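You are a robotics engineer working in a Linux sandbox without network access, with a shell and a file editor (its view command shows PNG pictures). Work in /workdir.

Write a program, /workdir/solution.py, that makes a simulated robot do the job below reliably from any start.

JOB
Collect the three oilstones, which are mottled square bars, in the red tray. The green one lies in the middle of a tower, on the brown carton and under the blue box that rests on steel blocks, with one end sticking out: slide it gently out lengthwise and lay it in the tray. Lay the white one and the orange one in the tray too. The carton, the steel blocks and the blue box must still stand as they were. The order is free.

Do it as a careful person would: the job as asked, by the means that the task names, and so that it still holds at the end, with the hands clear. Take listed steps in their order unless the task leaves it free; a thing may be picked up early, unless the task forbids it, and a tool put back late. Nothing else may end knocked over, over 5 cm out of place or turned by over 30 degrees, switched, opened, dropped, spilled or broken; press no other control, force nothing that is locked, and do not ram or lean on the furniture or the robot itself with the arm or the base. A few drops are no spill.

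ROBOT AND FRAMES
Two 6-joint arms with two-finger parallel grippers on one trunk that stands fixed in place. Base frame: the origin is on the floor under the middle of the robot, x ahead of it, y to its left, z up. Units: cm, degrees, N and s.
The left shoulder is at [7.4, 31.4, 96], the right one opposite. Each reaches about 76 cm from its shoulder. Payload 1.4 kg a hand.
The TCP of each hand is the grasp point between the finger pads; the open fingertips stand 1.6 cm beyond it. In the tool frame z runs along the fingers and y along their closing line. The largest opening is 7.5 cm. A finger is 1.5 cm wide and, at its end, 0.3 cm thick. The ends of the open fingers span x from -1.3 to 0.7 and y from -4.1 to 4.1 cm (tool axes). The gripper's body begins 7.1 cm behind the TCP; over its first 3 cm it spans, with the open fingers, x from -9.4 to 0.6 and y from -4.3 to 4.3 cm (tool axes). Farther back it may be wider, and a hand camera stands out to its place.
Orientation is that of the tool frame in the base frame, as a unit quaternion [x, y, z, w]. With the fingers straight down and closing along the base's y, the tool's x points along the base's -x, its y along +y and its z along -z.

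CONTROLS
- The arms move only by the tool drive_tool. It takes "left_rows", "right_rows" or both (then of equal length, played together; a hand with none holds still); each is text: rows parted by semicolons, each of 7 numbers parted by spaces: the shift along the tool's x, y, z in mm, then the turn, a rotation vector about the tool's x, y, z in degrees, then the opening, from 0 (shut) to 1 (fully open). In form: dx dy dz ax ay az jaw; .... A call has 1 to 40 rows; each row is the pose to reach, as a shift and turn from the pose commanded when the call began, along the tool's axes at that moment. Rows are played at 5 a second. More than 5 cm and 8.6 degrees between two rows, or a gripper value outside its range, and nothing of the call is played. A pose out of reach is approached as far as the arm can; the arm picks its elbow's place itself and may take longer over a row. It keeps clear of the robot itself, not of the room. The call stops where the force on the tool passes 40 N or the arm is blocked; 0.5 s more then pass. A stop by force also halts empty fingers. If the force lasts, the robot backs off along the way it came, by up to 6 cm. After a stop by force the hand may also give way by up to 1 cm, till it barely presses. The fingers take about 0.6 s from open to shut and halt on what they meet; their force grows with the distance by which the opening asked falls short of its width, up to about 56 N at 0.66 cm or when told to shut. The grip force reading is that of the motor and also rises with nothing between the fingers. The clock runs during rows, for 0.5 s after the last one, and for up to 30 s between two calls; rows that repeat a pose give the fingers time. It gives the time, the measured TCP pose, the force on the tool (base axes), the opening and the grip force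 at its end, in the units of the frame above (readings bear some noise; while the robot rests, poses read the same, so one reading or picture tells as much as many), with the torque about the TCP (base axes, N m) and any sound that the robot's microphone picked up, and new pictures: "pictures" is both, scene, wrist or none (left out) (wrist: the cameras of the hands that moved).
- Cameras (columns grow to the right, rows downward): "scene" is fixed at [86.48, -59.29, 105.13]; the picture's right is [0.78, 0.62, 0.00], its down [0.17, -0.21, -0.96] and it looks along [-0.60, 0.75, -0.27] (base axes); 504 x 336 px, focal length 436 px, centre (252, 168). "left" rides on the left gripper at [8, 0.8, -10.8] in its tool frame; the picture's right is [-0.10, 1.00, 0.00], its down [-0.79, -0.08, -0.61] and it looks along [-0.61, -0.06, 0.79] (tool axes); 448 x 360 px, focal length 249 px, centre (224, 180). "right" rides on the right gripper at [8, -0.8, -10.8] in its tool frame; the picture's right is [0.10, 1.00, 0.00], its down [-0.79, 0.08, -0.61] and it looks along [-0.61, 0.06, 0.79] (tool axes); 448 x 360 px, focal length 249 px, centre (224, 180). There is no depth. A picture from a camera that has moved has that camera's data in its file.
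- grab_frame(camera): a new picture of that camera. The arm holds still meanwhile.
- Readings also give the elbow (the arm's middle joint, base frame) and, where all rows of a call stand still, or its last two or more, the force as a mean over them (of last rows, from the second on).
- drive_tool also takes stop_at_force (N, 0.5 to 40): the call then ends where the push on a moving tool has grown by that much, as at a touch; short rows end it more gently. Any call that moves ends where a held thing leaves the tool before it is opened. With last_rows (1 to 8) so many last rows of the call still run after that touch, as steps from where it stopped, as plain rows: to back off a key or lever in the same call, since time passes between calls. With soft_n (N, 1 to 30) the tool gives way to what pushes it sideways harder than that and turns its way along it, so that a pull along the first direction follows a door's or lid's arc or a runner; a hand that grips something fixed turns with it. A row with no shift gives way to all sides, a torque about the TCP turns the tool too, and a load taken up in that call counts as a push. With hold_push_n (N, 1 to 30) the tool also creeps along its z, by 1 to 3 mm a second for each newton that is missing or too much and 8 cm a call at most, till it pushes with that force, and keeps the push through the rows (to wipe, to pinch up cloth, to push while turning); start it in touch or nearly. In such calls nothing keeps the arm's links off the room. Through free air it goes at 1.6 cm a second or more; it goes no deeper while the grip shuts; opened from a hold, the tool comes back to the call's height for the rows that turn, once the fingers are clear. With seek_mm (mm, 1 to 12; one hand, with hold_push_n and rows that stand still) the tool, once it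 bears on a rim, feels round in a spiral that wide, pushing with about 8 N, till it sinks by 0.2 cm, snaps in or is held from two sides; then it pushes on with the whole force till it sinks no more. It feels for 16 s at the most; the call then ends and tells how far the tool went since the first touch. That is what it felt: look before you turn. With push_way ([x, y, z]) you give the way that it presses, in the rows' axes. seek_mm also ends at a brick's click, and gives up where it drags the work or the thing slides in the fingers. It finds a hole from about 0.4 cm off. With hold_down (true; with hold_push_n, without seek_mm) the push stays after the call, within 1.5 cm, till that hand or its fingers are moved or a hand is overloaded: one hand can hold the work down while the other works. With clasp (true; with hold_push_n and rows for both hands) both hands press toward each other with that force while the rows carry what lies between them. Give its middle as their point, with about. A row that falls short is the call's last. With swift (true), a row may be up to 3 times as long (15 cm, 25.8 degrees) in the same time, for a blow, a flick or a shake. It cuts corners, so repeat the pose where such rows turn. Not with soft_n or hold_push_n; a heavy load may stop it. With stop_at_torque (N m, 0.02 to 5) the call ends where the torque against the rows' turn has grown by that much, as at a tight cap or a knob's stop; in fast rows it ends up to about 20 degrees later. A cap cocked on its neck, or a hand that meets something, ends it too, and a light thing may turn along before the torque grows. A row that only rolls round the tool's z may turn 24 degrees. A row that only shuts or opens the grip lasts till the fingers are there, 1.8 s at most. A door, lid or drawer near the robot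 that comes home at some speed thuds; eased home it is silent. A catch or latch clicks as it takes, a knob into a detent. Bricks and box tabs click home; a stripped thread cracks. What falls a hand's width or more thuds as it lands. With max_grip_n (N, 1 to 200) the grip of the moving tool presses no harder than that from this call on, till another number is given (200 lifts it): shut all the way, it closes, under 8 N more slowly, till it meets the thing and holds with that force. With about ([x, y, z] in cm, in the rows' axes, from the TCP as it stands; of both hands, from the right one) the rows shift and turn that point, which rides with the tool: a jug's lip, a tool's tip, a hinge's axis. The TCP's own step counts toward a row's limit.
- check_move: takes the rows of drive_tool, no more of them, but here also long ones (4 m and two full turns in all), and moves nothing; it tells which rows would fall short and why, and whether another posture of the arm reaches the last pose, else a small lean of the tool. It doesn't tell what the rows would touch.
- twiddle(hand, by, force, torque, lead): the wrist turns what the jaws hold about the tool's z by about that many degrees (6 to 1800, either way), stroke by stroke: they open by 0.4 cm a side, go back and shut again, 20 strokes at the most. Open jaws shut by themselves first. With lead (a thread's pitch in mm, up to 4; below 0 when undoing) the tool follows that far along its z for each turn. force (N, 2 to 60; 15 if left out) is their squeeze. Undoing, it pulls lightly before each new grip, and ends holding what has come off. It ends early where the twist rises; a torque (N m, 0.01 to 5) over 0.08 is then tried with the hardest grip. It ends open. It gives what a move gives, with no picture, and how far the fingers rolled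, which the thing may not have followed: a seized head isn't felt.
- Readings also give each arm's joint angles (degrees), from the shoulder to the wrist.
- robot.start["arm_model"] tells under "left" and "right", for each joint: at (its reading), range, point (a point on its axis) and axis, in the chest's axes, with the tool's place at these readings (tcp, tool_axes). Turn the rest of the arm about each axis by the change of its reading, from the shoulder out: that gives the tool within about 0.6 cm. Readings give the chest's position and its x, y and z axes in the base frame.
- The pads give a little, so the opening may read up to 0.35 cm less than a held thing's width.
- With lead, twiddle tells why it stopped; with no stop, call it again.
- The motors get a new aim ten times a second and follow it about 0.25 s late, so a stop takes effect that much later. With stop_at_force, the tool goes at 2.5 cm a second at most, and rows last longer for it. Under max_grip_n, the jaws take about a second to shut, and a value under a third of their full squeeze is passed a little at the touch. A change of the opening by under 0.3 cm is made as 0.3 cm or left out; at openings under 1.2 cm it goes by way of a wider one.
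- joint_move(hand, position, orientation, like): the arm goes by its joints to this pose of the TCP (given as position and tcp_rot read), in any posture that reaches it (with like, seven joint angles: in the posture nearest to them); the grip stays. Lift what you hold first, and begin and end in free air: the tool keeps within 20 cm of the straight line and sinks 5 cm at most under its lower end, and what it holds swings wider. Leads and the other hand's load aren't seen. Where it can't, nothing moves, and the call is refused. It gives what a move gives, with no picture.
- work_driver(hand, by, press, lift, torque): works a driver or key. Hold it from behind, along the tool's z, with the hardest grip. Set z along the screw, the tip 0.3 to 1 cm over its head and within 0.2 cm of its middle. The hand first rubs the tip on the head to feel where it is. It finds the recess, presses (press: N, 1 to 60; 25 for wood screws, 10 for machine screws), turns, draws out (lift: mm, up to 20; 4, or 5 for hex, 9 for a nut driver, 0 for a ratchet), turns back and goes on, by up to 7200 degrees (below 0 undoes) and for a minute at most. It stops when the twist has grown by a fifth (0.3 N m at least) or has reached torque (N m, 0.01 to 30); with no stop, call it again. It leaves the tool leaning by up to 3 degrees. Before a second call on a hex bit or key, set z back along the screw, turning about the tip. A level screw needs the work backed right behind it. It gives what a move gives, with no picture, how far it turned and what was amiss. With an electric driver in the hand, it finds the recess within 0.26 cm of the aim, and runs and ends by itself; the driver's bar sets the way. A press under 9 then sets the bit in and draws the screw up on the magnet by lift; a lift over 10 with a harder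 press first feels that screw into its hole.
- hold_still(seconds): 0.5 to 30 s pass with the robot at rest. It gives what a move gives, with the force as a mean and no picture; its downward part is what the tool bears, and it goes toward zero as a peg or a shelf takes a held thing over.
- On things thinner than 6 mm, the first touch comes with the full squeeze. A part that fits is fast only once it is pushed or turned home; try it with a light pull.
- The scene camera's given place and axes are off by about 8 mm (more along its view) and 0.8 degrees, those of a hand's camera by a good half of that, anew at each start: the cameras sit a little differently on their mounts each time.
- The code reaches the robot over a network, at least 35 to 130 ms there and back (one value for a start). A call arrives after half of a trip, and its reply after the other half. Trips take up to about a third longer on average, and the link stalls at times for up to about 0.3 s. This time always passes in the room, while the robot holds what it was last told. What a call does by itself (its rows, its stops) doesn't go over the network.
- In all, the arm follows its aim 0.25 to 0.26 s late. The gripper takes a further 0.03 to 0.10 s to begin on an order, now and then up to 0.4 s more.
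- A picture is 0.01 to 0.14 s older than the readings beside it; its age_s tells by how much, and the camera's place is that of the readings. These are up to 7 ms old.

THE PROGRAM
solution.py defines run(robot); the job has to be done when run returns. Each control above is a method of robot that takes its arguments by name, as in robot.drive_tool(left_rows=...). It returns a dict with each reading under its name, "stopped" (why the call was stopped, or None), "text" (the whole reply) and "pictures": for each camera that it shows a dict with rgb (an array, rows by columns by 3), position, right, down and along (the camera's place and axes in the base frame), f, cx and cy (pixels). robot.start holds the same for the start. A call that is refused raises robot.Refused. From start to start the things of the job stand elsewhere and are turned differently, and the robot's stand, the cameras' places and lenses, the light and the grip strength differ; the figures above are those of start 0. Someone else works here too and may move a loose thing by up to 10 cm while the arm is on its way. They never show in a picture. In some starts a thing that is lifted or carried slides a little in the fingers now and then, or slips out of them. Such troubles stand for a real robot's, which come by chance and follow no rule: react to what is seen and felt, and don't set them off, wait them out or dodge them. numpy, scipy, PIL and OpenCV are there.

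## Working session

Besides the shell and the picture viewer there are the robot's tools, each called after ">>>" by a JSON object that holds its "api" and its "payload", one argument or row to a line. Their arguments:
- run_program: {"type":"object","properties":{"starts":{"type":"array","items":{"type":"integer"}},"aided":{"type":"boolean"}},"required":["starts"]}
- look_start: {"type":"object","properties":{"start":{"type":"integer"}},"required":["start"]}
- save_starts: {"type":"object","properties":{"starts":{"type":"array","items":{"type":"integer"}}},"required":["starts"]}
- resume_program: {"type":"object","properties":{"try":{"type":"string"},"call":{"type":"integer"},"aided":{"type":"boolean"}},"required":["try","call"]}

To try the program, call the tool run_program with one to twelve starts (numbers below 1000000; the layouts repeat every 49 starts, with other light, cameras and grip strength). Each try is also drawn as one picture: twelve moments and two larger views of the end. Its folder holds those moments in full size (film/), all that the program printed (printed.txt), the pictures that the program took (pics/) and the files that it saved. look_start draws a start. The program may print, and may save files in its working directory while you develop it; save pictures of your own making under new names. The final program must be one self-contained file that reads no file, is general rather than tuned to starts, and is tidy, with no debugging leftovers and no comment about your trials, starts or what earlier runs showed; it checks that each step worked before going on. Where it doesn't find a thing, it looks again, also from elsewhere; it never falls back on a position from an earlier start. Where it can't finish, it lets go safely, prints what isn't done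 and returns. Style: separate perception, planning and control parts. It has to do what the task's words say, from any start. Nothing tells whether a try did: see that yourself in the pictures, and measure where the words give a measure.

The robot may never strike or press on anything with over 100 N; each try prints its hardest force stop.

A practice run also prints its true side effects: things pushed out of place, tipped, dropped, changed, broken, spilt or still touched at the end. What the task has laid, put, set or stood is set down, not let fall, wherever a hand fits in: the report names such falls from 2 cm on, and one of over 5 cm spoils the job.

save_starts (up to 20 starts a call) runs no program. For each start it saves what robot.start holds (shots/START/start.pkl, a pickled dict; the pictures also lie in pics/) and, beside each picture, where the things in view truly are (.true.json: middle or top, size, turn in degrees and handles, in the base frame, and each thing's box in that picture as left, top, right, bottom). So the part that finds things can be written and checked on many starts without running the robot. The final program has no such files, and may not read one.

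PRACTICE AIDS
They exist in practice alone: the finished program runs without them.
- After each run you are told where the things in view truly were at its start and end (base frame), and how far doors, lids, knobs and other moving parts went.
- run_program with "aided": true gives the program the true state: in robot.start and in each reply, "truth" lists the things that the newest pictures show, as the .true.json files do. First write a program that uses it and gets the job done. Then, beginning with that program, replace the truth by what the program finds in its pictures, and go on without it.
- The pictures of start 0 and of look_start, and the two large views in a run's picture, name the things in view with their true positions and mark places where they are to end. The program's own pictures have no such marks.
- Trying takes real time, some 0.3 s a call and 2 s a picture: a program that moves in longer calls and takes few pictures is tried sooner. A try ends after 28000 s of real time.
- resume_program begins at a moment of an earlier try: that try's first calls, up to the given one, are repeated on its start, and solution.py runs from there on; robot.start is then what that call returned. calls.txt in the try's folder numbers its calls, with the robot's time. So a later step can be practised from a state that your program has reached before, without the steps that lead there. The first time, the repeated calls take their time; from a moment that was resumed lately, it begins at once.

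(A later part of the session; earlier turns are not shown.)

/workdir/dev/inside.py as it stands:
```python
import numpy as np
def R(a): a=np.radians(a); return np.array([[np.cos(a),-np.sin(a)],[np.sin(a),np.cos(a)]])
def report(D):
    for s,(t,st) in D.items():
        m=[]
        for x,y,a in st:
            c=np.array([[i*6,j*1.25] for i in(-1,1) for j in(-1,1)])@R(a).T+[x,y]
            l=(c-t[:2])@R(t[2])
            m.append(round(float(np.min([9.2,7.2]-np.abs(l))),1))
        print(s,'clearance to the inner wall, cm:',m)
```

>>> {"api": "run_program", "payload": {
  "starts": [310,312,313,314,315,318,319,321,323,325,326,327]
}}

```text
start 310: the program ran to its end; ended at 267 s after 121 calls; force stops 0; side effects: none; picture: runs/028_start310/film.png
truly, at the start (base frame, cm): oilstone middle [57.5, 32.4, 82.2], turned -90.0 degrees; reject tray top [46.5, -3.0, 71.5], turned 96.0 degrees; oilstone middle [46.2, 16.9, 72.2], turned -31.0 degrees; oilstone middle [45.8, -24.7, 72.2], turned -2.0 degrees; spares box middle [52.5, 38.5, 88.0], turned -90.0 degrees; steel block blank middle [52.5, 38.5, 84.0], turned -90.0 degrees; steel block blank middle [52.5, 38.5, 82.0], turned -90.0 degrees; reject tray middle [46.5, -3.0, 72.2], turned 96.0 degrees; steel block blank middle [61.5, 38.5, 84.0], turned -90.0 degrees; steel block blank middle [61.5, 38.5, 82.0], turned -90.0 degrees; carton middle [57.0, 36.5, 76.0], turned -85.0 degrees
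truly, at the end (base frame, cm): oilstone middle [46.4, -3.3, 72.7], turned -159.0 degrees; reject tray top [46.5, -3.0, 71.5], turned 96.0 degrees; oilstone middle [45.6, 2.9, 72.7], turned 7.0 degrees; oilstone middle [47.0, -8.8, 72.7], turned 7.0 degrees; spares box middle [52.5, 38.5, 88.0], turned -90.0 degrees; steel block blank middle [52.5, 38.5, 84.0], turned -90.0 degrees; steel block blank middle [52.5, 38.5, 82.0], turned -90.0 degrees; steel block blank middle [61.5, 38.5, 84.0], turned -90.0 degrees; carton middle [57.0, 36.5, 76.0], turned -85.0 degrees; steel block blank middle [61.5, 38.5, 82.0], turned -90.0 degrees
the green stone is not to be seen
Done: the three stones lie in the tray.

start 312: the program ran to its end; ended at 308 s after 155 calls; force stops 0; side effects: none; picture: runs/028_start312/film.png
truly, at the start (base frame, cm): oilstone middle [52.5, 34.8, 82.2], turned -90.0 degrees; reject tray top [57.4, 5.6, 71.5], turned 157.0 degrees; oilstone middle [48.8, 20.2, 72.2], turned 177.0 degrees; oilstone middle [53.0, -25.4, 72.2], turned -117.0 degrees; spares box middle [47.5, 40.9, 88.0], turned -90.0 degrees; steel block blank middle [47.5, 40.9, 82.0], turned -90.0 degrees; reject tray middle [57.4, 5.6, 72.2], turned 157.0 degrees; steel block blank middle [56.5, 40.9, 84.0], turned -90.0 degrees; carton middle [52.0, 38.9, 76.0], turned -85.0 degrees; steel block blank middle [56.5, 40.9, 82.0], turned -90.0 degrees
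truly, at the end (base frame, cm): oilstone middle [57.4, 9.8, 72.7], turned 157.0 degrees; reject tray top [57.5, 5.6, 71.5], turned 157.0 degrees; oilstone middle [56.8, 5.8, 72.7], turned 157.0 degrees; oilstone middle [56.6, 1.3, 72.7], turned 158.0 degrees; spares box middle [47.5, 41.0, 88.0], turned -90.0 degrees; steel block blank middle [47.5, 40.9, 82.0], turned -90.0 degrees; steel block blank middle [56.5, 40.9, 84.0], turned -90.0 degrees; carton middle [52.0, 38.9, 76.0], turned -85.0 degrees; steel block blank middle [56.5, 40.9, 82.0], turned -90.0 degrees
the left hand was stopped: stopped in row 6 (left hand): the held thing left the tool; the commanded pose is now the measured one
the second loose stone did not get to its place
Done: the three stones lie in the tray.

start 313: the program ran to its end; ended at 314 s after 158 calls; force stops 0; side effects: none; picture: runs/028_start313/film.png
truly, at the start (base frame, cm): oilstone middle [58.1, 25.9, 82.2], turned -90.0 degrees; reject tray top [58.6, 0.8, 71.5], turned 96.0 degrees; oilstone middle [40.0, -0.8, 72.2], turned 176.0 degrees; oilstone middle [49.7, -24.6, 72.2], turned -52.0 degrees; spares box middle [53.1, 32.0, 88.0], turned -90.0 degrees; steel block blank middle [53.1, 32.0, 82.0], turned -90.0 degrees; steel block blank middle [62.1, 32.0, 84.0], turned -90.0 degrees; carton middle [57.6, 30.0, 76.0], turned -85.0 degrees; steel block blank middle [62.1, 32.0, 82.0], turned -90.0 degrees; reject tray middle [58.6, 0.8, 72.2], turned 96.0 degrees
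truly, at the end (base frame, cm): oilstone middle [58.2, 5.9, 72.7], turned 6.0 degrees; reject tray top [58.6, 0.8, 71.5], turned 96.0 degrees; oilstone middle [59.9, -5.1, 72.7], turned -174.0 degrees; oilstone middle [59.0, -0.1, 72.7], turned 7.0 degrees; spares box middle [53.1, 32.0, 88.0], turned -90.0 degrees; steel block blank middle [53.1, 32.0, 82.0], turned -90.0 degrees; steel block blank middle [62.1, 32.0, 84.0], turned -90.0 degrees; carton middle [57.6, 30.0, 76.0], turned -85.0 degrees; steel block blank middle [62.1, 32.0, 82.0], turned -90.0 degrees
the first loose stone is not where it was
Done: the three stones lie in the tray.

start 314: the program ran to its end; ended at 295 s after 143 calls; force stops 0; side effects: none; picture: runs/028_start314/film.png
truly, at the start (base frame, cm): oilstone middle [54.1, 25.9, 82.2], turned -90.0 degrees; reject tray top [55.5, -2.1, 71.5], turned -177.0 degrees; oilstone middle [35.0, 14.9, 72.2], turned 87.0 degrees; oilstone middle [57.2, -15.2, 72.2], turned -6.0 degrees; spares box middle [49.1, 32.0, 88.0], turned -90.0 degrees; steel block blank middle [49.1, 32.0, 82.0], turned -90.0 degrees; reject tray middle [55.5, -2.1, 72.2], turned -177.0 degrees; steel block blank middle [58.1, 32.0, 84.0], turned -90.0 degrees; steel block blank middle [58.1, 32.0, 82.0], turned -90.0 degrees; carton middle [53.6, 30.0, 76.0], turned -85.0 degrees
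truly, at the end (base frame, cm): oilstone middle [54.4, -2.1, 72.7], turned 3.0 degrees; reject tray top [55.5, -2.1, 71.5], turned -177.0 degrees; oilstone middle [54.6, 1.9, 72.7], turned -177.0 degrees; oilstone middle [55.1, -6.3, 72.7], turned 3.0 degrees; spares box middle [49.1, 32.0, 88.0], turned -90.0 degrees; steel block blank middle [49.1, 32.0, 82.0], turned -90.0 degrees; steel block blank middle [58.1, 32.0, 84.0], turned -90.0 degrees; carton middle [53.6, 30.0, 76.0], turned -85.0 degrees; steel block blank middle [58.1, 32.0, 82.0], turned -90.0 degrees
the first loose stone is not where it was
the first loose stone is not where it was
Done: the three stones lie in the tray.

start 315: the program ran to its end; ended at 223 s after 107 calls; force stops 0; side effects: none; picture: runs/028_start315/film.png
truly, at the start (base frame, cm): oilstone middle [52.5, 36.7, 82.2], turned -90.0 degrees; reject tray top [54.2, 0.8, 71.5], turned 69.0 degrees; oilstone middle [52.2, 27.3, 72.2], turned 169.0 degrees; oilstone middle [40.3, -17.0, 72.2], turned 26.0 degrees; spares box middle [47.5, 42.8, 88.0], turned -90.0 degrees; steel block blank middle [47.5, 42.8, 84.0], turned -90.0 degrees; steel block blank middle [47.5, 42.8, 82.0], turned -90.0 degrees; steel block blank middle [56.5, 42.8, 84.0], turned -90.0 degrees; carton middle [52.0, 40.8, 76.0], turned -85.0 degrees; steel block blank middle [56.5, 42.8, 82.0], turned -90.0 degrees; reject tray middle [54.2, 0.8, 72.2], turned 69.0 degrees
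truly, at the end (base frame, cm): oilstone middle [54.6, 1.3, 72.7], turned 159.0 degrees; reject tray top [54.2, 0.8, 71.5], turned 69.0 degrees; oilstone middle [56.6, 6.0, 72.7], turned 159.0 degrees; oilstone middle [51.9, -5.0, 72.7], turned -21.0 degrees; spares box middle [47.5, 42.9, 88.0], turned -90.0 degrees; steel block blank middle [47.5, 42.9, 84.0], turned -90.0 degrees; steel block blank middle [47.5, 42.9, 82.0], turned -90.0 degrees; steel block blank middle [56.5, 42.9, 84.0], turned -90.0 degrees; carton middle [52.0, 40.8, 76.0], turned -85.0 degrees; steel block blank middle [56.5, 42.9, 82.0], turned -90.0 degrees
Done: the three stones lie in the tray.

start 318: the program ran to its end; ended at 247 s after 112 calls; force stops 0; side effects: none; picture: runs/028_start318/film.png
truly, at the start (base frame, cm): oilstone middle [57.5, 37.3, 82.2], turned -90.0 degrees; reject tray top [47.6, 10.4, 71.5], turned -180.0 degrees; oilstone middle [53.8, 26.5, 72.2], turned -145.0 degrees; oilstone middle [53.6, -9.9, 72.2], turned 9.0 degrees; spares box middle [52.5, 43.4, 88.0], turned -90.0 degrees; reject tray middle [47.6, 10.4, 72.2], turned -180.0 degrees; steel block blank middle [52.5, 43.4, 82.0], turned -90.0 degrees; steel block blank middle [61.5, 43.4, 84.0], turned -90.0 degrees; carton middle [57.0, 41.4, 76.0], turned -85.0 degrees; steel block blank middle [61.5, 43.4, 82.0], turned -90.0 degrees
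truly, at the end (base frame, cm): oilstone middle [46.6, 10.3, 72.7], turned -90.0 degrees; reject tray top [47.6, 10.4, 71.5], turned -180.0 degrees; oilstone middle [53.6, 10.2, 72.7], turned 91.0 degrees; oilstone middle [41.7, 10.4, 72.7], turned 91.0 degrees; spares box middle [52.5, 43.4, 88.0], turned -90.0 degrees; steel block blank middle [52.5, 43.4, 82.0], turned -90.0 degrees; carton middle [57.0, 41.4, 76.0], turned -85.0 degrees; steel block blank middle [61.5, 43.5, 84.0], turned -90.0 degrees; steel block blank middle [61.5, 43.4, 82.0], turned -90.0 degrees
Done: the three stones lie in the tray.

start 319: the program ran to its end; ended at 243 s after 108 calls; force stops 0; side effects: none; picture: runs/028_start319/film.png
truly, at the start (base frame, cm): oilstone middle [52.5, 16.5, 82.2], turned -90.0 degrees; reject tray top [44.8, -14.2, 71.5], turned 12.0 degrees; oilstone middle [50.2, 0.5, 72.2], turned 170.0 degrees; oilstone middle [49.9, -30.5, 72.2], turned 156.0 degrees; spares box middle [47.5, 22.6, 88.0], turned -90.0 degrees; reject tray middle [44.8, -14.2, 72.2], turned 12.0 degrees; steel block blank middle [47.5, 22.6, 82.0], turned -90.0 degrees; steel block blank middle [56.5, 22.6, 84.0], turned -90.0 degrees; steel block blank middle [56.5, 22.6, 82.0], turned -90.0 degrees; carton middle [52.0, 20.6, 76.0], turned -85.0 degrees
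truly, at the end (base frame, cm): oilstone middle [42.6, -14.5, 72.7], turned 102.0 degrees; reject tray top [44.8, -14.2, 71.5], turned 12.0 degrees; oilstone middle [50.6, -13.3, 72.7], turned -79.0 degrees; oilstone middle [38.5, -15.5, 72.7], turned -78.0 degrees; spares box middle [47.5, 22.6, 88.0], turned -90.0 degrees; steel block blank middle [47.5, 22.6, 82.0], turned -90.0 degrees; steel block blank middle [56.5, 22.6, 84.0], turned -90.0 degrees; steel block blank middle [56.5, 22.6, 82.0], turned -90.0 degrees; carton middle [52.0, 20.6, 76.0], turned -85.0 degrees
Done: the three stones lie in the tray.

start 321: the program ran to its end; ended at 239 s after 115 calls; force stops 0; side effects: none; picture: runs/028_start321/film.png
truly, at the start (base frame, cm): oilstone middle [52.5, 37.7, 82.2], turned -90.0 degrees; reject tray top [59.5, 4.8, 71.5], turned 17.0 degrees; oilstone middle [46.5, 24.7, 72.2], turned 134.0 degrees; oilstone middle [54.9, -17.8, 72.2], turned -92.0 degrees; spares box middle [47.5, 43.8, 88.0], turned -90.0 degrees; steel block blank middle [47.5, 43.8, 82.0], turned -90.0 degrees; steel block blank middle [56.5, 43.8, 84.0], turned -90.0 degrees; carton middle [52.0, 41.8, 76.0], turned -85.0 degrees; steel block blank middle [56.5, 43.8, 82.0], turned -90.0 degrees; reject tray middle [59.5, 4.8, 72.2], turned 17.0 degrees
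truly, at the end (base frame, cm): oilstone middle [58.0, 3.7, 72.7], turned -163.0 degrees; reject tray top [59.5, 4.8, 71.5], turned 17.0 degrees; oilstone middle [56.4, 8.2, 72.7], turned -163.0 degrees; oilstone middle [60.1, 0.2, 72.7], turned -162.0 degrees; spares box middle [47.5, 43.9, 88.0], turned -90.0 degrees; steel block blank middle [47.5, 43.8, 82.0], turned -90.0 degrees; steel block blank middle [56.5, 43.8, 84.0], turned -90.0 degrees; carton middle [52.0, 41.8, 76.0], turned -85.0 degrees; steel block blank middle [56.5, 43.8, 82.0], turned -90.0 degrees
Done: the three stones lie in the tray.

start 323: the program ran to its end; ended at 302 s after 142 calls; force stops 0; side effects: none; picture: runs/028_start323/film.png
truly, at the start (base frame, cm): oilstone middle [47.5, 20.0, 82.2], turned -90.0 degrees; reject tray top [49.9, -15.4, 71.5], turned 162.0 degrees; oilstone middle [42.0, 8.4, 72.2], turned -118.0 degrees; oilstone middle [46.8, -32.9, 72.2], turned -143.0 degrees; spares box middle [42.5, 26.1, 88.0], turned -90.0 degrees; steel block blank middle [42.5, 26.1, 84.0], turned -90.0 degrees; steel block blank middle [42.5, 26.1, 82.0], turned -90.0 degrees; steel block blank middle [51.5, 26.1, 84.0], turned -90.0 degrees; steel block blank middle [51.5, 26.1, 82.0], turned -90.0 degrees; carton middle [47.0, 24.1, 76.0], turned -85.0 degrees; reject tray middle [49.9, -15.4, 72.2], turned 162.0 degrees
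truly, at the end (base frame, cm): oilstone middle [48.9, -15.1, 72.7], turned -108.0 degrees; oilstone middle [55.4, -17.3, 72.7], turned -108.0 degrees; oilstone middle [44.0, -13.5, 72.7], turned -108.0 degrees; spares box middle [42.4, 26.2, 88.0], turned -90.0 degrees; steel block blank middle [42.4, 26.2, 84.0], turned -90.0 degrees; steel block blank middle [42.4, 26.2, 82.0], turned -90.0 degrees; steel block blank middle [51.4, 26.2, 84.0], turned -90.0 degrees; steel block blank middle [51.5, 26.2, 82.0], turned -90.0 degrees; carton middle [47.0, 24.1, 76.0], turned -85.0 degrees
the second loose stone is not to be seen
the second loose stone is not where it was
Done: the three stones lie in the tray.

start 325: the program ran to its end; ended at 314 s after 151 calls; force stops 0; side effects: none; picture: runs/028_start325/film.png
truly, at the start (base frame, cm): oilstone middle [62.9, 30.9, 82.2], turned -90.0 degrees; reject tray top [54.8, -9.1, 71.5], turned -126.0 degrees; oilstone middle [43.9, 11.9, 72.2], turned -89.0 degrees; oilstone middle [61.0, -28.4, 72.2], turned 0.0 degrees; spares box middle [57.9, 37.0, 88.0], turned -90.0 degrees; reject tray middle [54.8, -9.1, 72.2], turned -126.0 degrees; steel block blank middle [57.9, 37.0, 84.0], turned -90.0 degrees; steel block blank middle [57.9, 37.0, 82.0], turned -90.0 degrees; carton middle [62.4, 35.0, 76.0], turned -85.0 degrees; steel block blank middle [66.9, 37.0, 84.0], turned -90.0 degrees; steel block blank middle [66.9, 37.0, 82.0], turned -90.0 degrees
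truly, at the end (base frame, cm): oilstone middle [51.8, -13.1, 72.7], turned 144.0 degrees; reject tray top [54.8, -9.1, 71.5], turned -126.0 degrees; oilstone middle [58.4, -4.6, 72.7], turned -36.0 degrees; oilstone middle [55.4, -8.1, 72.7], turned -36.0 degrees; spares box middle [57.9, 37.0, 88.0], turned -90.0 degrees; steel block blank middle [57.9, 37.0, 84.0], turned -90.0 degrees; steel block blank middle [57.9, 37.0, 82.0], turned -90.0 degrees; carton middle [62.4, 35.0, 76.0], turned -85.0 degrees
the first loose stone is not where it was
the first loose stone is not where it was
the second loose stone is not where it was
Done: the three stones lie in the tray.

start 326: the program ran to its end; ended at 297 s after 155 calls; force stops 0; side effects: none; picture: runs/028_start326/film.png
truly, at the start (base frame, cm): oilstone middle [55.8, 20.9, 82.2], turned -90.0 degrees; reject tray top [59.5, -3.3, 71.5], turned -29.0 degrees; oilstone middle [38.0, 8.5, 72.2], turned -66.0 degrees; oilstone middle [46.5, -30.3, 72.2], turned -178.0 degrees; spares box middle [50.8, 27.0, 88.0], turned -90.0 degrees; steel block blank middle [50.8, 27.0, 84.0], turned -90.0 degrees; steel block blank middle [50.8, 27.0, 82.0], turned -90.0 degrees; steel block blank middle [59.8, 27.0, 84.0], turned -90.0 degrees; steel block blank middle [59.8, 27.0, 82.0], turned -90.0 degrees; carton middle [55.3, 25.0, 76.0], turned -85.0 degrees
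truly, at the end (base frame, cm): oilstone middle [64.2, -5.8, 72.7], turned 46.0 degrees; reject tray top [59.5, -3.3, 71.5], turned -29.0 degrees; oilstone middle [54.3, 0.0, 72.7], turned -120.0 degrees; oilstone middle [58.7, -2.6, 72.7], turned -119.0 degrees; spares box middle [50.8, 27.0, 88.0], turned -90.0 degrees; steel block blank middle [50.8, 27.0, 84.0], turned -90.0 degrees; steel block blank middle [50.8, 27.0, 82.0], turned -90.0 degrees; steel block blank middle [59.8, 27.0, 84.0], turned -90.0 degrees; carton middle [55.3, 25.0, 76.0], turned -85.0 degrees; steel block blank middle [59.8, 27.0, 82.0], turned -90.0 degrees
the green stone is not to be seen
Done: the three stones lie in the tray.

start 327: the program ran to its end; ended at 276 s after 147 calls; force stops 0; side effects: none; picture: runs/028_start327/film.png
truly, at the start (base frame, cm): oilstone middle [47.5, 18.2, 82.2], turned -90.0 degrees; reject tray top [53.4, -10.1, 71.5], turned -1.0 degrees; oilstone middle [37.7, 4.7, 72.2], turned 146.0 degrees; oilstone middle [49.7, -29.3, 72.2], turned -114.0 degrees; spares box middle [42.5, 24.3, 88.0], turned -90.0 degrees; steel block blank middle [42.5, 24.3, 84.0], turned -90.0 degrees; steel block blank middle [42.5, 24.3, 82.0], turned -90.0 degrees; reject tray middle [53.4, -10.1, 72.2], turned -1.0 degrees; steel block blank middle [51.5, 24.3, 84.0], turned -90.0 degrees; steel block blank middle [51.5, 24.3, 82.0], turned -90.0 degrees; carton middle [47.0, 22.3, 76.0], turned -85.0 degrees
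truly, at the end (base frame, cm): oilstone middle [52.5, -9.8, 72.7], turned 178.0 degrees; reject tray top [53.4, -10.1, 71.5], turned -1.0 degrees; oilstone middle [52.5, -14.5, 72.7], turned 180.0 degrees; oilstone middle [52.5, -5.7, 72.7], turned 179.0 degrees; spares box middle [42.5, 24.3, 88.0], turned -90.0 degrees; steel block blank middle [42.5, 24.3, 84.0], turned -90.0 degrees; steel block blank middle [42.5, 24.3, 82.0], turned -90.0 degrees; steel block blank middle [51.5, 24.3, 84.0], turned -90.0 degrees; steel block blank middle [51.5, 24.3, 82.0], turned -90.0 degrees; carton middle [47.0, 22.3, 76.0], turned -85.0 degrees
the right hand was stopped: stopped in row 6 (right hand): the held thing left the tool; the commanded pose is now the measured one
Done: the three stones lie in the tray.
```

```bash
cd /workdir; cd dev && python3 - <<'E'
from inside import report
report({310:((46.5,-3,96),[(46.4,-3.3,-159),(45.6,2.9,7),(47,-8.8,7)]),
312:((57.5,5.6,157),[(57.4,9.8,157),(56.8,5.8,157),(56.6,1.3,158)]),
313:((58.6,.8,96),[(58.2,5.9,6),(59.9,-5.1,-174),(59,-.1,7)]),
314:((55.5,-2.1,-177),[(54.4,-2.1,3),(54.6,1.9,-177),(55.1,-6.3,3)]),
315:((54.2,.8,69),[(54.6,1.3,159),(56.6,6,159),(51.9,-5,-21)]),
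318:((47.6,10.4,-180),[(46.6,10.3,-90),(53.6,10.2,91),(41.7,10.4,91)]),
319:((44.8,-14.2,12),[(42.6,-14.5,102),(50.6,-13.3,-79),(38.5,-15.5,-78)]),
321:((59.5,4.8,17),[(58,3.7,-163),(56.4,8.2,-163),(60.1,.2,-162)]),
323:((49.9,-15.4,162),[(48.9,-15.1,-108),(55.4,-17.3,-108),(44,-13.5,-108)]),
325:((54.8,-9.1,-126),[(51.8,-13.1,144),(58.4,-4.6,-36),(55.4,-8.1,-36)]),
326:((59.5,-3.3,-29),[(64.2,-5.8,46),(54.3,0,-120),(58.7,-2.6,-119)]),
327:((53.4,-10.1,-1),[(52.5,-9.8,178),(52.5,-14.5,180),(52.5,-5.7,179)])})
E
```

```text
310 clearance to the inner wall, cm: [1.0, 0.9, 1.1]
312 clearance to the inner wall, cm: [1.5, 2.5, 1.5]
313 clearance to the inner wall, cm: [1.1, 0.5, 0.9]
314 clearance to the inner wall, cm: [2.1, 1.9, 1.8]
315 clearance to the inner wall, cm: [1.0, 0.8, 1.1]
318 clearance to the inner wall, cm: [1.1, 1.0, 1.2]
319 clearance to the inner wall, cm: [1.0, 0.9, 1.2]
321 clearance to the inner wall, cm: [1.4, 1.2, 1.3]
323 clearance to the inner wall, cm: [1.2, 1.1, 1.2]
325 clearance to the inner wall, cm: [1.1, 0.9, 1.1]
326 clearance to the inner wall, cm: [1.0, 0.8, 1.0]
327 clearance to the inner wall, cm: [2.3, 1.4, 1.6]
```

>>> {"api": "run_program", "payload": {
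  "starts": [328,329,330,331,332,333,334,335,336,337,340,341]
}}

```text
start 328: the program ran to its end; ended at 322 s after 160 calls; force stops 0; side effects: none; picture: runs/029_start328/film.png
truly, at the start (base frame, cm): oilstone middle [61.7, 20.9, 82.2], turned -90.0 degrees; reject tray top [68.2, -13.9, 71.5], turned -8.0 degrees; oilstone middle [56.6, 9.2, 72.2], turned -124.0 degrees; oilstone middle [60.9, -36.5, 72.2], turned -155.0 degrees; spares box middle [56.7, 27.0, 88.0], turned -90.0 degrees; steel block blank middle [56.7, 27.0, 82.0], turned -90.0 degrees; steel block blank middle [65.7, 27.0, 84.0], turned -90.0 degrees; carton middle [61.2, 25.0, 76.0], turned -85.0 degrees; steel block blank middle [65.7, 27.0, 82.0], turned -90.0 degrees
truly, at the end (base frame, cm): oilstone middle [66.7, -17.9, 72.7], turned 173.0 degrees; reject tray top [68.2, -13.9, 71.5], turned -8.0 degrees; oilstone middle [68.2, -9.6, 72.7], turned 173.0 degrees; oilstone middle [66.1, -13.2, 72.7], turned 171.0 degrees; spares box middle [56.7, 27.0, 88.0], turned -90.0 degrees; steel block blank middle [56.7, 27.0, 82.0], turned -90.0 degrees
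the first loose stone is not to be seen
Done: the three stones lie in the tray.

start 329: the program ran to its end; ended at 305 s after 152 calls; force stops 0; side effects: none; picture: runs/029_start329/film.png
truly, at the start (base frame, cm): oilstone middle [57.5, 41.3, 82.2], turned -90.0 degrees; reject tray top [56.0, 3.6, 71.5], turned -81.0 degrees; oilstone middle [50.9, 27.4, 72.2], turned -23.0 degrees; oilstone middle [57.5, -16.9, 72.2], turned -176.0 degrees; spares box middle [52.5, 47.4, 88.0], turned -90.0 degrees; steel block blank middle [52.5, 47.4, 84.0], turned -90.0 degrees; reject tray middle [56.0, 3.6, 72.2], turned -81.0 degrees; steel block blank middle [52.5, 47.4, 82.0], turned -90.0 degrees; carton middle [57.0, 45.4, 76.0], turned -85.0 degrees; steel block blank middle [61.5, 47.4, 84.0], turned -90.0 degrees; steel block blank middle [61.5, 47.4, 82.0], turned -90.0 degrees
truly, at the end (base frame, cm): oilstone middle [55.9, 4.6, 72.7], turned -170.0 degrees; reject tray top [56.0, 3.6, 71.5], turned -81.0 degrees; oilstone middle [54.9, 9.4, 72.7], turned 10.0 degrees; oilstone middle [57.3, -2.1, 72.7], turned -170.0 degrees; spares box middle [52.7, 47.5, 88.0], turned -90.0 degrees; steel block blank middle [52.7, 47.5, 84.0], turned -90.0 degrees; steel block blank middle [52.6, 47.5, 82.0], turned -90.0 degrees; carton middle [57.1, 45.4, 76.0], turned -85.0 degrees; steel block blank middle [61.7, 47.5, 84.0], turned -90.0 degrees; steel block blank middle [61.7, 47.5, 82.0], turned -90.0 degrees
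the right hand was stopped: stopped in row 6 (right hand): the held thing left the tool; the commanded pose is now the measured one
Done: the three stones lie in the tray.

start 330: the program ran to its end; ended at 234 s after 123 calls; force stops 0; side effects: none; picture: runs/029_start330/film.png
truly, at the start (base frame, cm): oilstone middle [52.5, 12.6, 82.2], turned -90.0 degrees; reject tray top [52.0, -19.3, 71.5], turned -112.0 degrees; oilstone middle [52.3, 2.6, 72.2], turned 12.0 degrees; oilstone middle [41.1, -41.2, 72.2], turned -19.0 degrees; spares box middle [47.5, 18.7, 88.0], turned -90.0 degrees; reject tray middle [52.0, -19.3, 72.2], turned -112.0 degrees; steel block blank middle [47.5, 18.7, 82.0], turned -90.0 degrees; steel block blank middle [56.5, 18.7, 84.0], turned -90.0 degrees; steel block blank middle [56.5, 18.7, 82.0], turned -90.0 degrees; carton middle [52.0, 16.7, 76.0], turned -85.0 degrees
truly, at the end (base frame, cm): oilstone middle [52.5, -18.0, 72.7], turned 158.0 degrees; reject tray top [52.0, -19.3, 71.5], turned -112.0 degrees; oilstone middle [54.9, -14.1, 72.7], turned -22.0 degrees; oilstone middle [50.1, -24.9, 72.7], turned -22.0 degrees; spares box middle [47.5, 18.7, 88.0], turned -90.0 degrees; steel block blank middle [47.5, 18.7, 82.0], turned -90.0 degrees; steel block blank middle [56.5, 18.7, 84.0], turned -90.0 degrees; steel block blank middle [56.5, 18.7, 82.0], turned -90.0 degrees
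the second loose stone is not where it was
the second loose stone is not where it was
Done: the three stones lie in the tray.

start 331: the program ran to its end; ended at 235 s after 110 calls; force stops 0; side effects: none; picture: runs/029_start331/film.png
truly, at the start (base frame, cm): oilstone middle [47.5, 27.0, 82.2], turned -90.0 degrees; reject tray top [50.5, -6.5, 71.5], turned 46.0 degrees; oilstone middle [49.0, 18.7, 72.2], turned 13.0 degrees; oilstone middle [40.0, -21.9, 72.2], turned 0.0 degrees; spares box middle [42.5, 33.1, 88.0], turned -90.0 degrees; steel block blank middle [42.5, 33.1, 84.0], turned -90.0 degrees; steel block blank middle [42.5, 33.1, 82.0], turned -90.0 degrees; reject tray middle [50.5, -6.5, 72.2], turned 46.0 degrees; steel block blank middle [51.5, 33.1, 84.0], turned -90.0 degrees; steel block blank middle [51.5, 33.1, 82.0], turned -90.0 degrees; carton middle [47.0, 31.1, 76.0], turned -85.0 degrees
truly, at the end (base frame, cm): oilstone middle [49.6, -7.3, 72.7], turned 136.0 degrees; reject tray top [50.5, -6.5, 71.5], turned 46.0 degrees; oilstone middle [54.9, -2.6, 72.7], turned -44.0 degrees; oilstone middle [46.4, -10.6, 72.7], turned -44.0 degrees; spares box middle [42.5, 33.1, 88.0], turned -90.0 degrees; steel block blank middle [42.5, 33.1, 84.0], turned -90.0 degrees; steel block blank middle [42.5, 33.1, 82.0], turned -90.0 degrees; steel block blank middle [51.5, 33.1, 84.0], turned -90.0 degrees; steel block blank middle [51.5, 33.1, 82.0], turned -90.0 degrees; carton middle [47.0, 31.1, 76.0], turned -85.0 degrees
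Done: the three stones lie in the tray.

start 332: the program ran to its end; ended at 287 s after 132 calls; force stops 0; side effects: none; picture: runs/029_start332/film.png
truly, at the start (base frame, cm): oilstone middle [49.0, 25.9, 82.2], turned -90.0 degrees; reject tray top [52.3, -9.7, 71.5], turned -9.0 degrees; oilstone middle [40.6, 5.4, 72.2], turned -171.0 degrees; oilstone middle [41.9, -33.5, 72.2], turned 15.0 degrees; spares box middle [44.0, 32.0, 88.0], turned -90.0 degrees; steel block blank middle [44.0, 32.0, 84.0], turned -90.0 degrees; steel block blank middle [44.0, 32.0, 82.0], turned -90.0 degrees; steel block blank middle [53.0, 32.0, 84.0], turned -90.0 degrees; steel block blank middle [53.0, 32.0, 82.0], turned -90.0 degrees; carton middle [48.5, 30.0, 76.0], turned -85.0 degrees; reject tray middle [52.3, -9.7, 72.2], turned -9.0 degrees
truly, at the end (base frame, cm): oilstone middle [51.3, -9.8, 72.7], turned 172.0 degrees; reject tray top [52.3, -9.7, 71.5], turned -9.0 degrees; oilstone middle [52.6, -5.2, 72.7], turned 171.0 degrees; oilstone middle [51.0, -13.9, 72.7], turned -9.0 degrees; spares box middle [44.0, 32.0, 88.0], turned -90.0 degrees; steel block blank middle [44.0, 32.0, 84.0], turned -90.0 degrees; steel block blank middle [44.0, 32.0, 82.0], turned -90.0 degrees; steel block blank middle [53.0, 32.0, 84.0], turned -90.0 degrees; steel block blank middle [53.0, 32.0, 82.0], turned -90.0 degrees; carton middle [48.5, 30.0, 76.0], turned -85.0 degrees
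Done: the three stones lie in the tray.

start 333: the program ran to its end; ended at 276 s after 131 calls; force stops 0; side effects: none; picture: runs/029_start333/film.png
truly, at the start (base frame, cm): oilstone middle [57.5, 34.8, 82.2], turned -90.0 degrees; reject tray top [47.7, 6.5, 71.5], turned 176.0 degrees; oilstone middle [47.5, 22.9, 72.2], turned 43.0 degrees; oilstone middle [51.9, -23.9, 72.2], turned -127.0 degrees; spares box middle [52.5, 40.9, 88.0], turned -90.0 degrees; steel block blank middle [52.5, 40.9, 84.0], turned -90.0 degrees; steel block blank middle [52.5, 40.9, 82.0], turned -90.0 degrees; reject tray middle [47.7, 6.5, 72.2], turned 176.0 degrees; steel block blank middle [61.5, 40.9, 84.0], turned -90.0 degrees; carton middle [57.0, 38.9, 76.0], turned -85.0 degrees; steel block blank middle [61.5, 40.9, 82.0], turned -90.0 degrees
truly, at the end (base frame, cm): oilstone middle [47.5, 6.7, 72.7], turned 71.0 degrees; reject tray top [47.7, 6.5, 71.5], turned 176.0 degrees; oilstone middle [53.8, 5.7, 72.7], turned -94.0 degrees; oilstone middle [41.6, 7.1, 72.7], turned -94.0 degrees; spares box middle [52.5, 41.0, 88.0], turned -90.0 degrees; steel block blank middle [52.5, 41.0, 84.0], turned -90.0 degrees; steel block blank middle [52.5, 40.9, 82.0], turned -90.0 degrees; steel block blank middle [61.5, 40.9, 84.0], turned -90.0 degrees; carton middle [57.0, 38.9, 76.0], turned -85.0 degrees; steel block blank middle [61.5, 40.9, 82.0], turned -90.0 degrees
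the first loose stone is not where it was
the green stone is not to be seen
Done: the three stones lie in the tray.

start 334: the program ran to its end; ended at 233 s after 116 calls; force stops 0; side effects: none; picture: runs/029_start334/film.png
truly, at the start (base frame, cm): oilstone middle [52.5, 26.5, 82.2], turned -90.0 degrees; reject tray top [49.1, -13.6, 71.5], turned 180.0 degrees; oilstone middle [46.9, 9.5, 72.2], turned -82.0 degrees; oilstone middle [48.6, -29.0, 72.2], turned 22.0 degrees; spares box middle [47.5, 32.6, 88.0], turned -90.0 degrees; steel block blank middle [47.5, 32.6, 82.0], turned -90.0 degrees; steel block blank middle [56.5, 32.6, 84.0], turned -90.0 degrees; steel block blank middle [56.5, 32.6, 82.0], turned -90.0 degrees; carton middle [52.0, 30.6, 76.0], turned -85.0 degrees; reject tray middle [49.1, -13.6, 72.2], turned 180.0 degrees
truly, at the end (base frame, cm): oilstone middle [48.5, -13.7, 72.7], turned 76.0 degrees; reject tray top [49.1, -13.6, 71.5], turned 180.0 degrees; oilstone middle [54.8, -13.9, 72.7], turned -91.0 degrees; oilstone middle [42.9, -13.5, 72.7], turned 90.0 degrees; spares box middle [47.4, 32.8, 88.0], turned -90.0 degrees; steel block blank middle [47.4, 32.7, 82.0], turned -90.0 degrees; steel block blank middle [56.4, 32.7, 84.0], turned -90.0 degrees; steel block blank middle [56.4, 32.7, 82.0], turned -90.0 degrees; carton middle [52.0, 30.6, 76.0], turned -85.0 degrees
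Done: the three stones lie in the tray.

start 335: the program ran to its end; ended at 238 s after 118 calls; force stops 0; side effects: none; picture: runs/029_start335/film.png
truly, at the start (base frame, cm): oilstone middle [52.5, 32.7, 82.2], turned -90.0 degrees; reject tray top [57.4, 1.1, 71.5], turned 38.0 degrees; oilstone middle [43.8, 22.6, 72.2], turned -9.0 degrees; oilstone middle [56.6, -21.1, 72.2], turned 140.0 degrees; spares box middle [47.5, 38.8, 88.0], turned -90.0 degrees; steel block blank middle [47.5, 38.8, 82.0], turned -90.0 degrees; reject tray middle [57.4, 1.1, 72.2], turned 38.0 degrees; steel block blank middle [56.5, 38.8, 84.0], turned -90.0 degrees; steel block blank middle [56.5, 38.8, 82.0], turned -90.0 degrees; carton middle [52.0, 36.8, 76.0], turned -85.0 degrees
truly, at the end (base frame, cm): oilstone middle [58.0, -3.1, 72.7], turned -157.0 degrees; reject tray top [57.4, 1.1, 71.5], turned 38.0 degrees; oilstone middle [62.4, 4.4, 72.7], turned -52.0 degrees; oilstone middle [53.6, 2.6, 72.7], turned -142.0 degrees; spares box middle [47.4, 38.8, 88.0], turned -90.0 degrees; steel block blank middle [47.4, 38.8, 82.0], turned -90.0 degrees; steel block blank middle [56.4, 38.8, 84.0], turned -90.0 degrees; carton middle [52.0, 36.8, 76.0], turned -85.0 degrees; steel block blank middle [56.4, 38.8, 82.0], turned -90.0 degrees
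Done: the three stones lie in the tray.

start 336: the program ran to its end; ended at 219 s after 120 calls; force stops 0; side effects: none; picture: runs/029_start336/film.png
truly, at the start (base frame, cm): oilstone middle [47.5, 18.0, 82.2], turned -90.0 degrees; reject tray top [53.1, -23.0, 71.5], turned -173.0 degrees; oilstone middle [40.2, 7.8, 72.2], turned -13.0 degrees; oilstone middle [46.8, -35.9, 72.2], turned 6.0 degrees; spares box middle [42.5, 24.1, 88.0], turned -90.0 degrees; steel block blank middle [42.5, 24.1, 84.0], turned -90.0 degrees; steel block blank middle [42.5, 24.1, 82.0], turned -90.0 degrees; steel block blank middle [51.5, 24.1, 84.0], turned -90.0 degrees; steel block blank middle [51.5, 24.1, 82.0], turned -90.0 degrees; carton middle [47.0, 22.1, 76.0], turned -85.0 degrees; reject tray middle [53.1, -23.0, 72.2], turned -173.0 degrees
truly, at the end (base frame, cm): oilstone middle [58.1, -22.4, 72.7], turned -99.0 degrees; reject tray top [53.1, -23.0, 71.5], turned -173.0 degrees; oilstone middle [47.4, -23.5, 72.7], turned -82.0 degrees; oilstone middle [52.1, -23.0, 72.7], turned 97.0 degrees; spares box middle [42.4, 24.2, 88.0], turned -90.0 degrees; steel block blank middle [42.4, 24.2, 84.0], turned -90.0 degrees; steel block blank middle [42.4, 24.2, 82.0], turned -90.0 degrees; steel block blank middle [51.4, 24.2, 84.0], turned -90.0 degrees; steel block blank middle [51.5, 24.2, 82.0], turned -90.0 degrees; carton middle [47.0, 22.1, 76.0], turned -85.0 degrees; reject tray middle [53.1, -23.0, 72.2], turned -173.0 degrees
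Done: the three stones lie in the tray.

start 337: the program ran to its end; ended at 318 s after 160 calls; force stops 0; side effects: none; picture: runs/029_start337/film.png
truly, at the start (base frame, cm): oilstone middle [57.5, 17.8, 82.2], turned -90.0 degrees; reject tray top [61.0, -14.6, 71.5], turned -65.0 degrees; oilstone middle [58.6, 7.7, 72.2], turned 18.0 degrees; oilstone middle [47.3, -35.1, 72.2], turned -6.0 degrees; spares box middle [52.5, 23.9, 88.0], turned -90.0 degrees; steel block blank middle [52.5, 23.9, 84.0], turned -90.0 degrees; steel block blank middle [52.5, 23.9, 82.0], turned -90.0 degrees; steel block blank middle [61.5, 23.9, 84.0], turned -90.0 degrees; steel block blank middle [61.5, 23.9, 82.0], turned -90.0 degrees; carton middle [57.0, 21.9, 76.0], turned -85.0 degrees; reject tray middle [61.0, -14.6, 72.2], turned -65.0 degrees
truly, at the end (base frame, cm): oilstone middle [61.0, -14.6, 72.7], turned -154.0 degrees; reject tray top [61.0, -14.6, 71.5], turned -65.0 degrees; oilstone middle [63.4, -20.4, 72.7], turned 26.0 degrees; oilstone middle [58.4, -9.1, 72.7], turned 25.0 degrees; spares box middle [52.5, 23.9, 88.0], turned -90.0 degrees; steel block blank middle [52.5, 23.9, 84.0], turned -90.0 degrees; steel block blank middle [52.5, 23.9, 82.0], turned -90.0 degrees
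the right hand was stopped: stopped in row 6 (right hand): the held thing left the tool; the commanded pose is now the measured one
Done: the three stones lie in the tray.

start 340: the program ran to its end; ended at 240 s after 107 calls; force stops 0; side effects: none; picture: runs/029_start340/film.png
truly, at the start (base frame, cm): oilstone middle [47.6, 30.9, 82.2], turned -90.0 degrees; reject tray top [44.8, -0.7, 71.5], turned 40.0 degrees; oilstone middle [42.6, 17.8, 72.2], turned 27.0 degrees; oilstone middle [48.9, -21.4, 72.2], turned -50.0 degrees; spares box middle [42.6, 37.0, 88.0], turned -90.0 degrees; steel block blank middle [42.6, 37.0, 82.0], turned -90.0 degrees; steel block blank middle [51.6, 37.0, 84.0], turned -90.0 degrees; steel block blank middle [51.6, 37.0, 82.0], turned -90.0 degrees; carton middle [47.1, 35.0, 76.0], turned -85.0 degrees; reject tray middle [44.8, -0.7, 72.2], turned 40.0 degrees
truly, at the end (base frame, cm): oilstone middle [43.4, -1.5, 72.7], turned 129.0 degrees; reject tray top [44.8, -0.7, 71.5], turned 39.0 degrees; oilstone middle [49.5, 2.9, 72.7], turned -50.0 degrees; oilstone middle [40.2, -4.6, 72.7], turned -51.0 degrees; spares box middle [42.6, 37.0, 88.0], turned -90.0 degrees; steel block blank middle [42.6, 37.0, 82.0], turned -90.0 degrees; steel block blank middle [51.6, 37.0, 84.0], turned -90.0 degrees; steel block blank middle [51.6, 37.0, 82.0], turned -90.0 degrees; carton middle [47.1, 35.0, 76.0], turned -85.0 degrees
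Done: the three stones lie in the tray.

start 341: the program ran to its end; ended at 221 s after 120 calls; force stops 0; side effects: none; picture: runs/029_start341/film.png
truly, at the start (base frame, cm): oilstone middle [60.7, 25.9, 82.2], turned -90.0 degrees; reject tray top [49.0, -11.0, 71.5], turned -178.0 degrees; oilstone middle [55.6, 3.8, 72.2], turned -4.0 degrees; oilstone middle [65.4, -20.5, 72.2], turned -75.0 degrees; spares box middle [55.7, 32.0, 88.0], turned -90.0 degrees; reject tray middle [49.0, -11.0, 72.2], turned -178.0 degrees; steel block blank middle [55.7, 32.0, 84.0], turned -90.0 degrees; steel block blank middle [55.7, 32.0, 82.0], turned -90.0 degrees; steel block blank middle [64.7, 32.0, 84.0], turned -90.0 degrees; carton middle [60.2, 30.0, 76.0], turned -85.0 degrees; steel block blank middle [64.7, 32.0, 82.0], turned -90.0 degrees
truly, at the end (base frame, cm): oilstone middle [52.1, -10.7, 72.7], turned -88.0 degrees; reject tray top [49.0, -11.0, 71.5], turned -178.0 degrees; oilstone middle [42.8, -11.1, 72.7], turned -87.0 degrees; oilstone middle [46.8, -10.9, 72.7], turned -87.0 degrees; spares box middle [55.7, 32.0, 88.0], turned -90.0 degrees; steel block blank middle [55.7, 32.0, 84.0], turned -90.0 degrees; steel block blank middle [55.7, 32.0, 82.0], turned -90.0 degrees; steel block blank middle [64.7, 32.0, 84.0], turned -90.0 degrees; carton middle [60.2, 30.0, 76.0], turned -85.0 degrees; steel block blank middle [64.7, 32.0, 82.0], turned -90.0 degrees
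Done: the three stones lie in the tray.
```

```bash
cd /workdir; (cd dev && python3 - <<'E'
from inside import report
report({328:((68.2,-13.9,-8),[(66.7,-17.9,173),(68.2,-9.6,173),(66.1,-13.2,171)]),
329:((56,3.6,-81),[(55.9,4.6,-170),(54.9,9.4,10),(57.3,-2.1,-170)]),
330:((52,-19.3,-112),[(52.5,-18,158),(54.9,-14.1,-22),(50.1,-24.9,-22)]),
331:((50.5,-6.5,46),[(49.6,-7.3,136),(54.9,-2.6,-44),(46.4,-10.6,-44)]),
332:((52.3,-9.7,-9),[(51.3,-9.8,172),(52.6,-5.2,171),(51,-13.9,-9)]),
333:((47.7,6.5,176),[(47.5,6.7,71),(53.8,5.7,-94),(41.6,7.1,-94)]),
334:((49.1,-13.6,180),[(48.5,-13.7,76),(54.8,-13.9,-91),(42.9,-13.5,90)]),
335:((57.4,1.1,38),[(58,-3.1,-157),(62.4,4.4,-52),(53.6,2.6,-142)]),
336:((53.1,-23,-173),[(58.1,-22.4,-99),(47.4,-23.5,-82),(52.1,-23,97)]),
337:((61,-14.6,-65),[(61,-14.6,-154),(63.4,-20.4,26),(58.4,-9.1,25)]),
340:((44.8,-.7,39),[(43.4,-1.5,129),(49.5,2.9,-50),(40.2,-4.6,-51)]),
341:((49,-11,-178),[(52.1,-10.7,-88),(42.8,-11.1,-87),(46.8,-10.9,-87)])})
E
)
echo "slips:"; grep -c "left the tool\|slipped out" runs/02[6-9]_start*/printed.txt | grep -v ":0"
echo "Done lines:"; grep -l "^Done" runs/02[6-9]_start*/printed.txt | wc -l
echo "messages:"; cat runs/02[6-9]_start*/printed.txt | sed 's/the \(first loose\|second loose\|green\) stone/STONE/; s/.*left the tool.*/slip/' | sort | uniq -c
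cmp solution.py dev/solution_026.py && echo "file is the one that was tried"
grep -n "^import\|^from" solution.py; grep -niE "trial|debug|earlier|practice|truth|todo|pickle|\.json|imwrite|\.save\(" solution.py; sed -n 1,22p solution.py
```

```text
328 clearance to the inner wall, cm: [1.7, 1.6, 1.0]
329 clearance to the inner wall, cm: [1.1, 1.0, 0.8]
330 clearance to the inner wall, cm: [1.2, 0.5, 0.9]
331 clearance to the inner wall, cm: [1.1, 0.7, 1.1]
332 clearance to the inner wall, cm: [2.2, 1.5, 1.6]
333 clearance to the inner wall, cm: [0.9, 0.8, 1.0]
334 clearance to the inner wall, cm: [1.0, 0.9, 1.1]
335 clearance to the inner wall, cm: [0.8, 0.7, 1.1]
336 clearance to the inner wall, cm: [1.1, 1.0, 1.1]
337 clearance to the inner wall, cm: [1.2, 0.9, 1.2]
340 clearance to the inner wall, cm: [0.9, 1.0, 1.1]
341 clearance to the inner wall, cm: [1.0, 1.1, 1.0]
slips:
runs/026_start267/printed.txt:2
runs/026_start275/printed.txt:1
runs/027_start296/printed.txt:1
runs/027_start300/printed.txt:1
runs/027_start305/printed.txt:1
runs/027_start309/printed.txt:1
runs/028_start312/printed.txt:1
runs/028_start327/printed.txt:1
runs/029_start329/printed.txt:1
runs/029_start337/printed.txt:1
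Done lines:
48
messages:
     48 Done: the three stones lie in the tray.
      3 STONE did not get to its place
      8 STONE is not to be seen
     28 STONE is not where it was
      9 STONE offers no grasp
     11 slip
file is the one that was tried
8:import itertools
9:from collections import namedtuple
10:from contextlib import contextmanager, suppress
11:from functools import lru_cache
13:import cv2
14:import numpy as np
15:from scipy.spatial.transform import Rotation
833:            trials = np.resize(best, (400, 6)) + spread * self.world.random.normal(size=(400, 6))
834:            columns = np.clip(2 * (trials @ levers.T + CAPTURE) + 0.5, 0, 4 * CAPTURE).astype(int)
836:                      - 0.004 * (trials ** 2).sum(1) + 0.4 * score(state + trials @ basis))
837:            best = trials[np.argsort(-merits)[:16]]
"""Collects three oilstones in a tray; the green one is slid out of its tower.

Perception fits box models to the edges in the pictures and calibrates the arms
on the way. Planning picks grasps, places and paths that are in reach and clear.
Control moves the hands and checks each step. Lengths are in cm and angles in
degrees; a pose is a 4 x 4 matrix, in the base frame unless said otherwise.
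"""
import itertools
from collections import namedtuple
from contextlib import contextmanager, suppress
from functools import lru_cache

import cv2
import numpy as np
from scipy.spatial.transform import Rotation

# ==============================================================================
# Geometry
# ==============================================================================

X, Y, UP = np.eye(3)
SIDES = ("left", "right")
```

View /workdir/runs/029_start329/film.png

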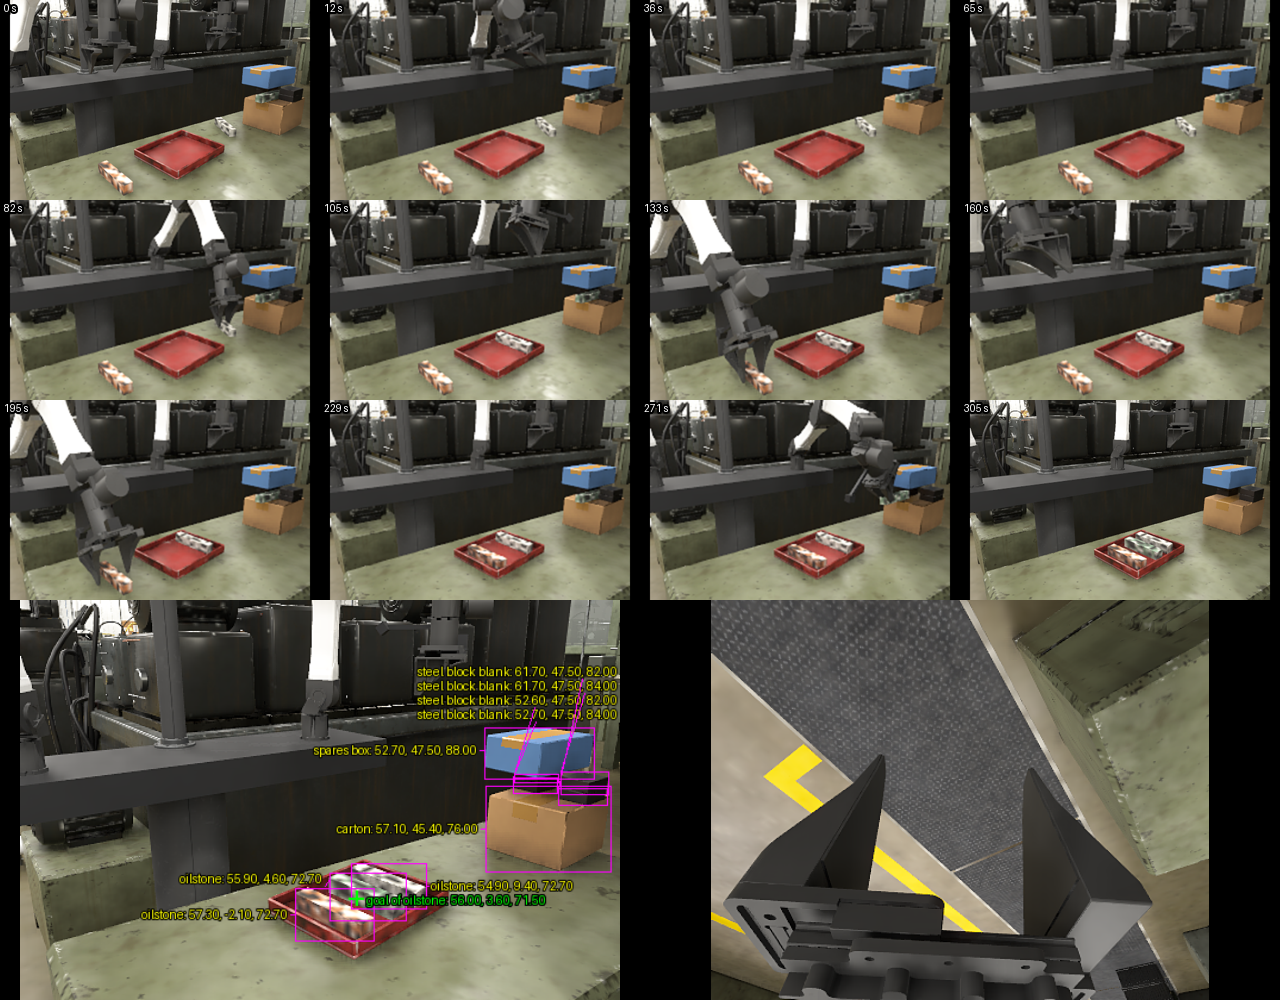

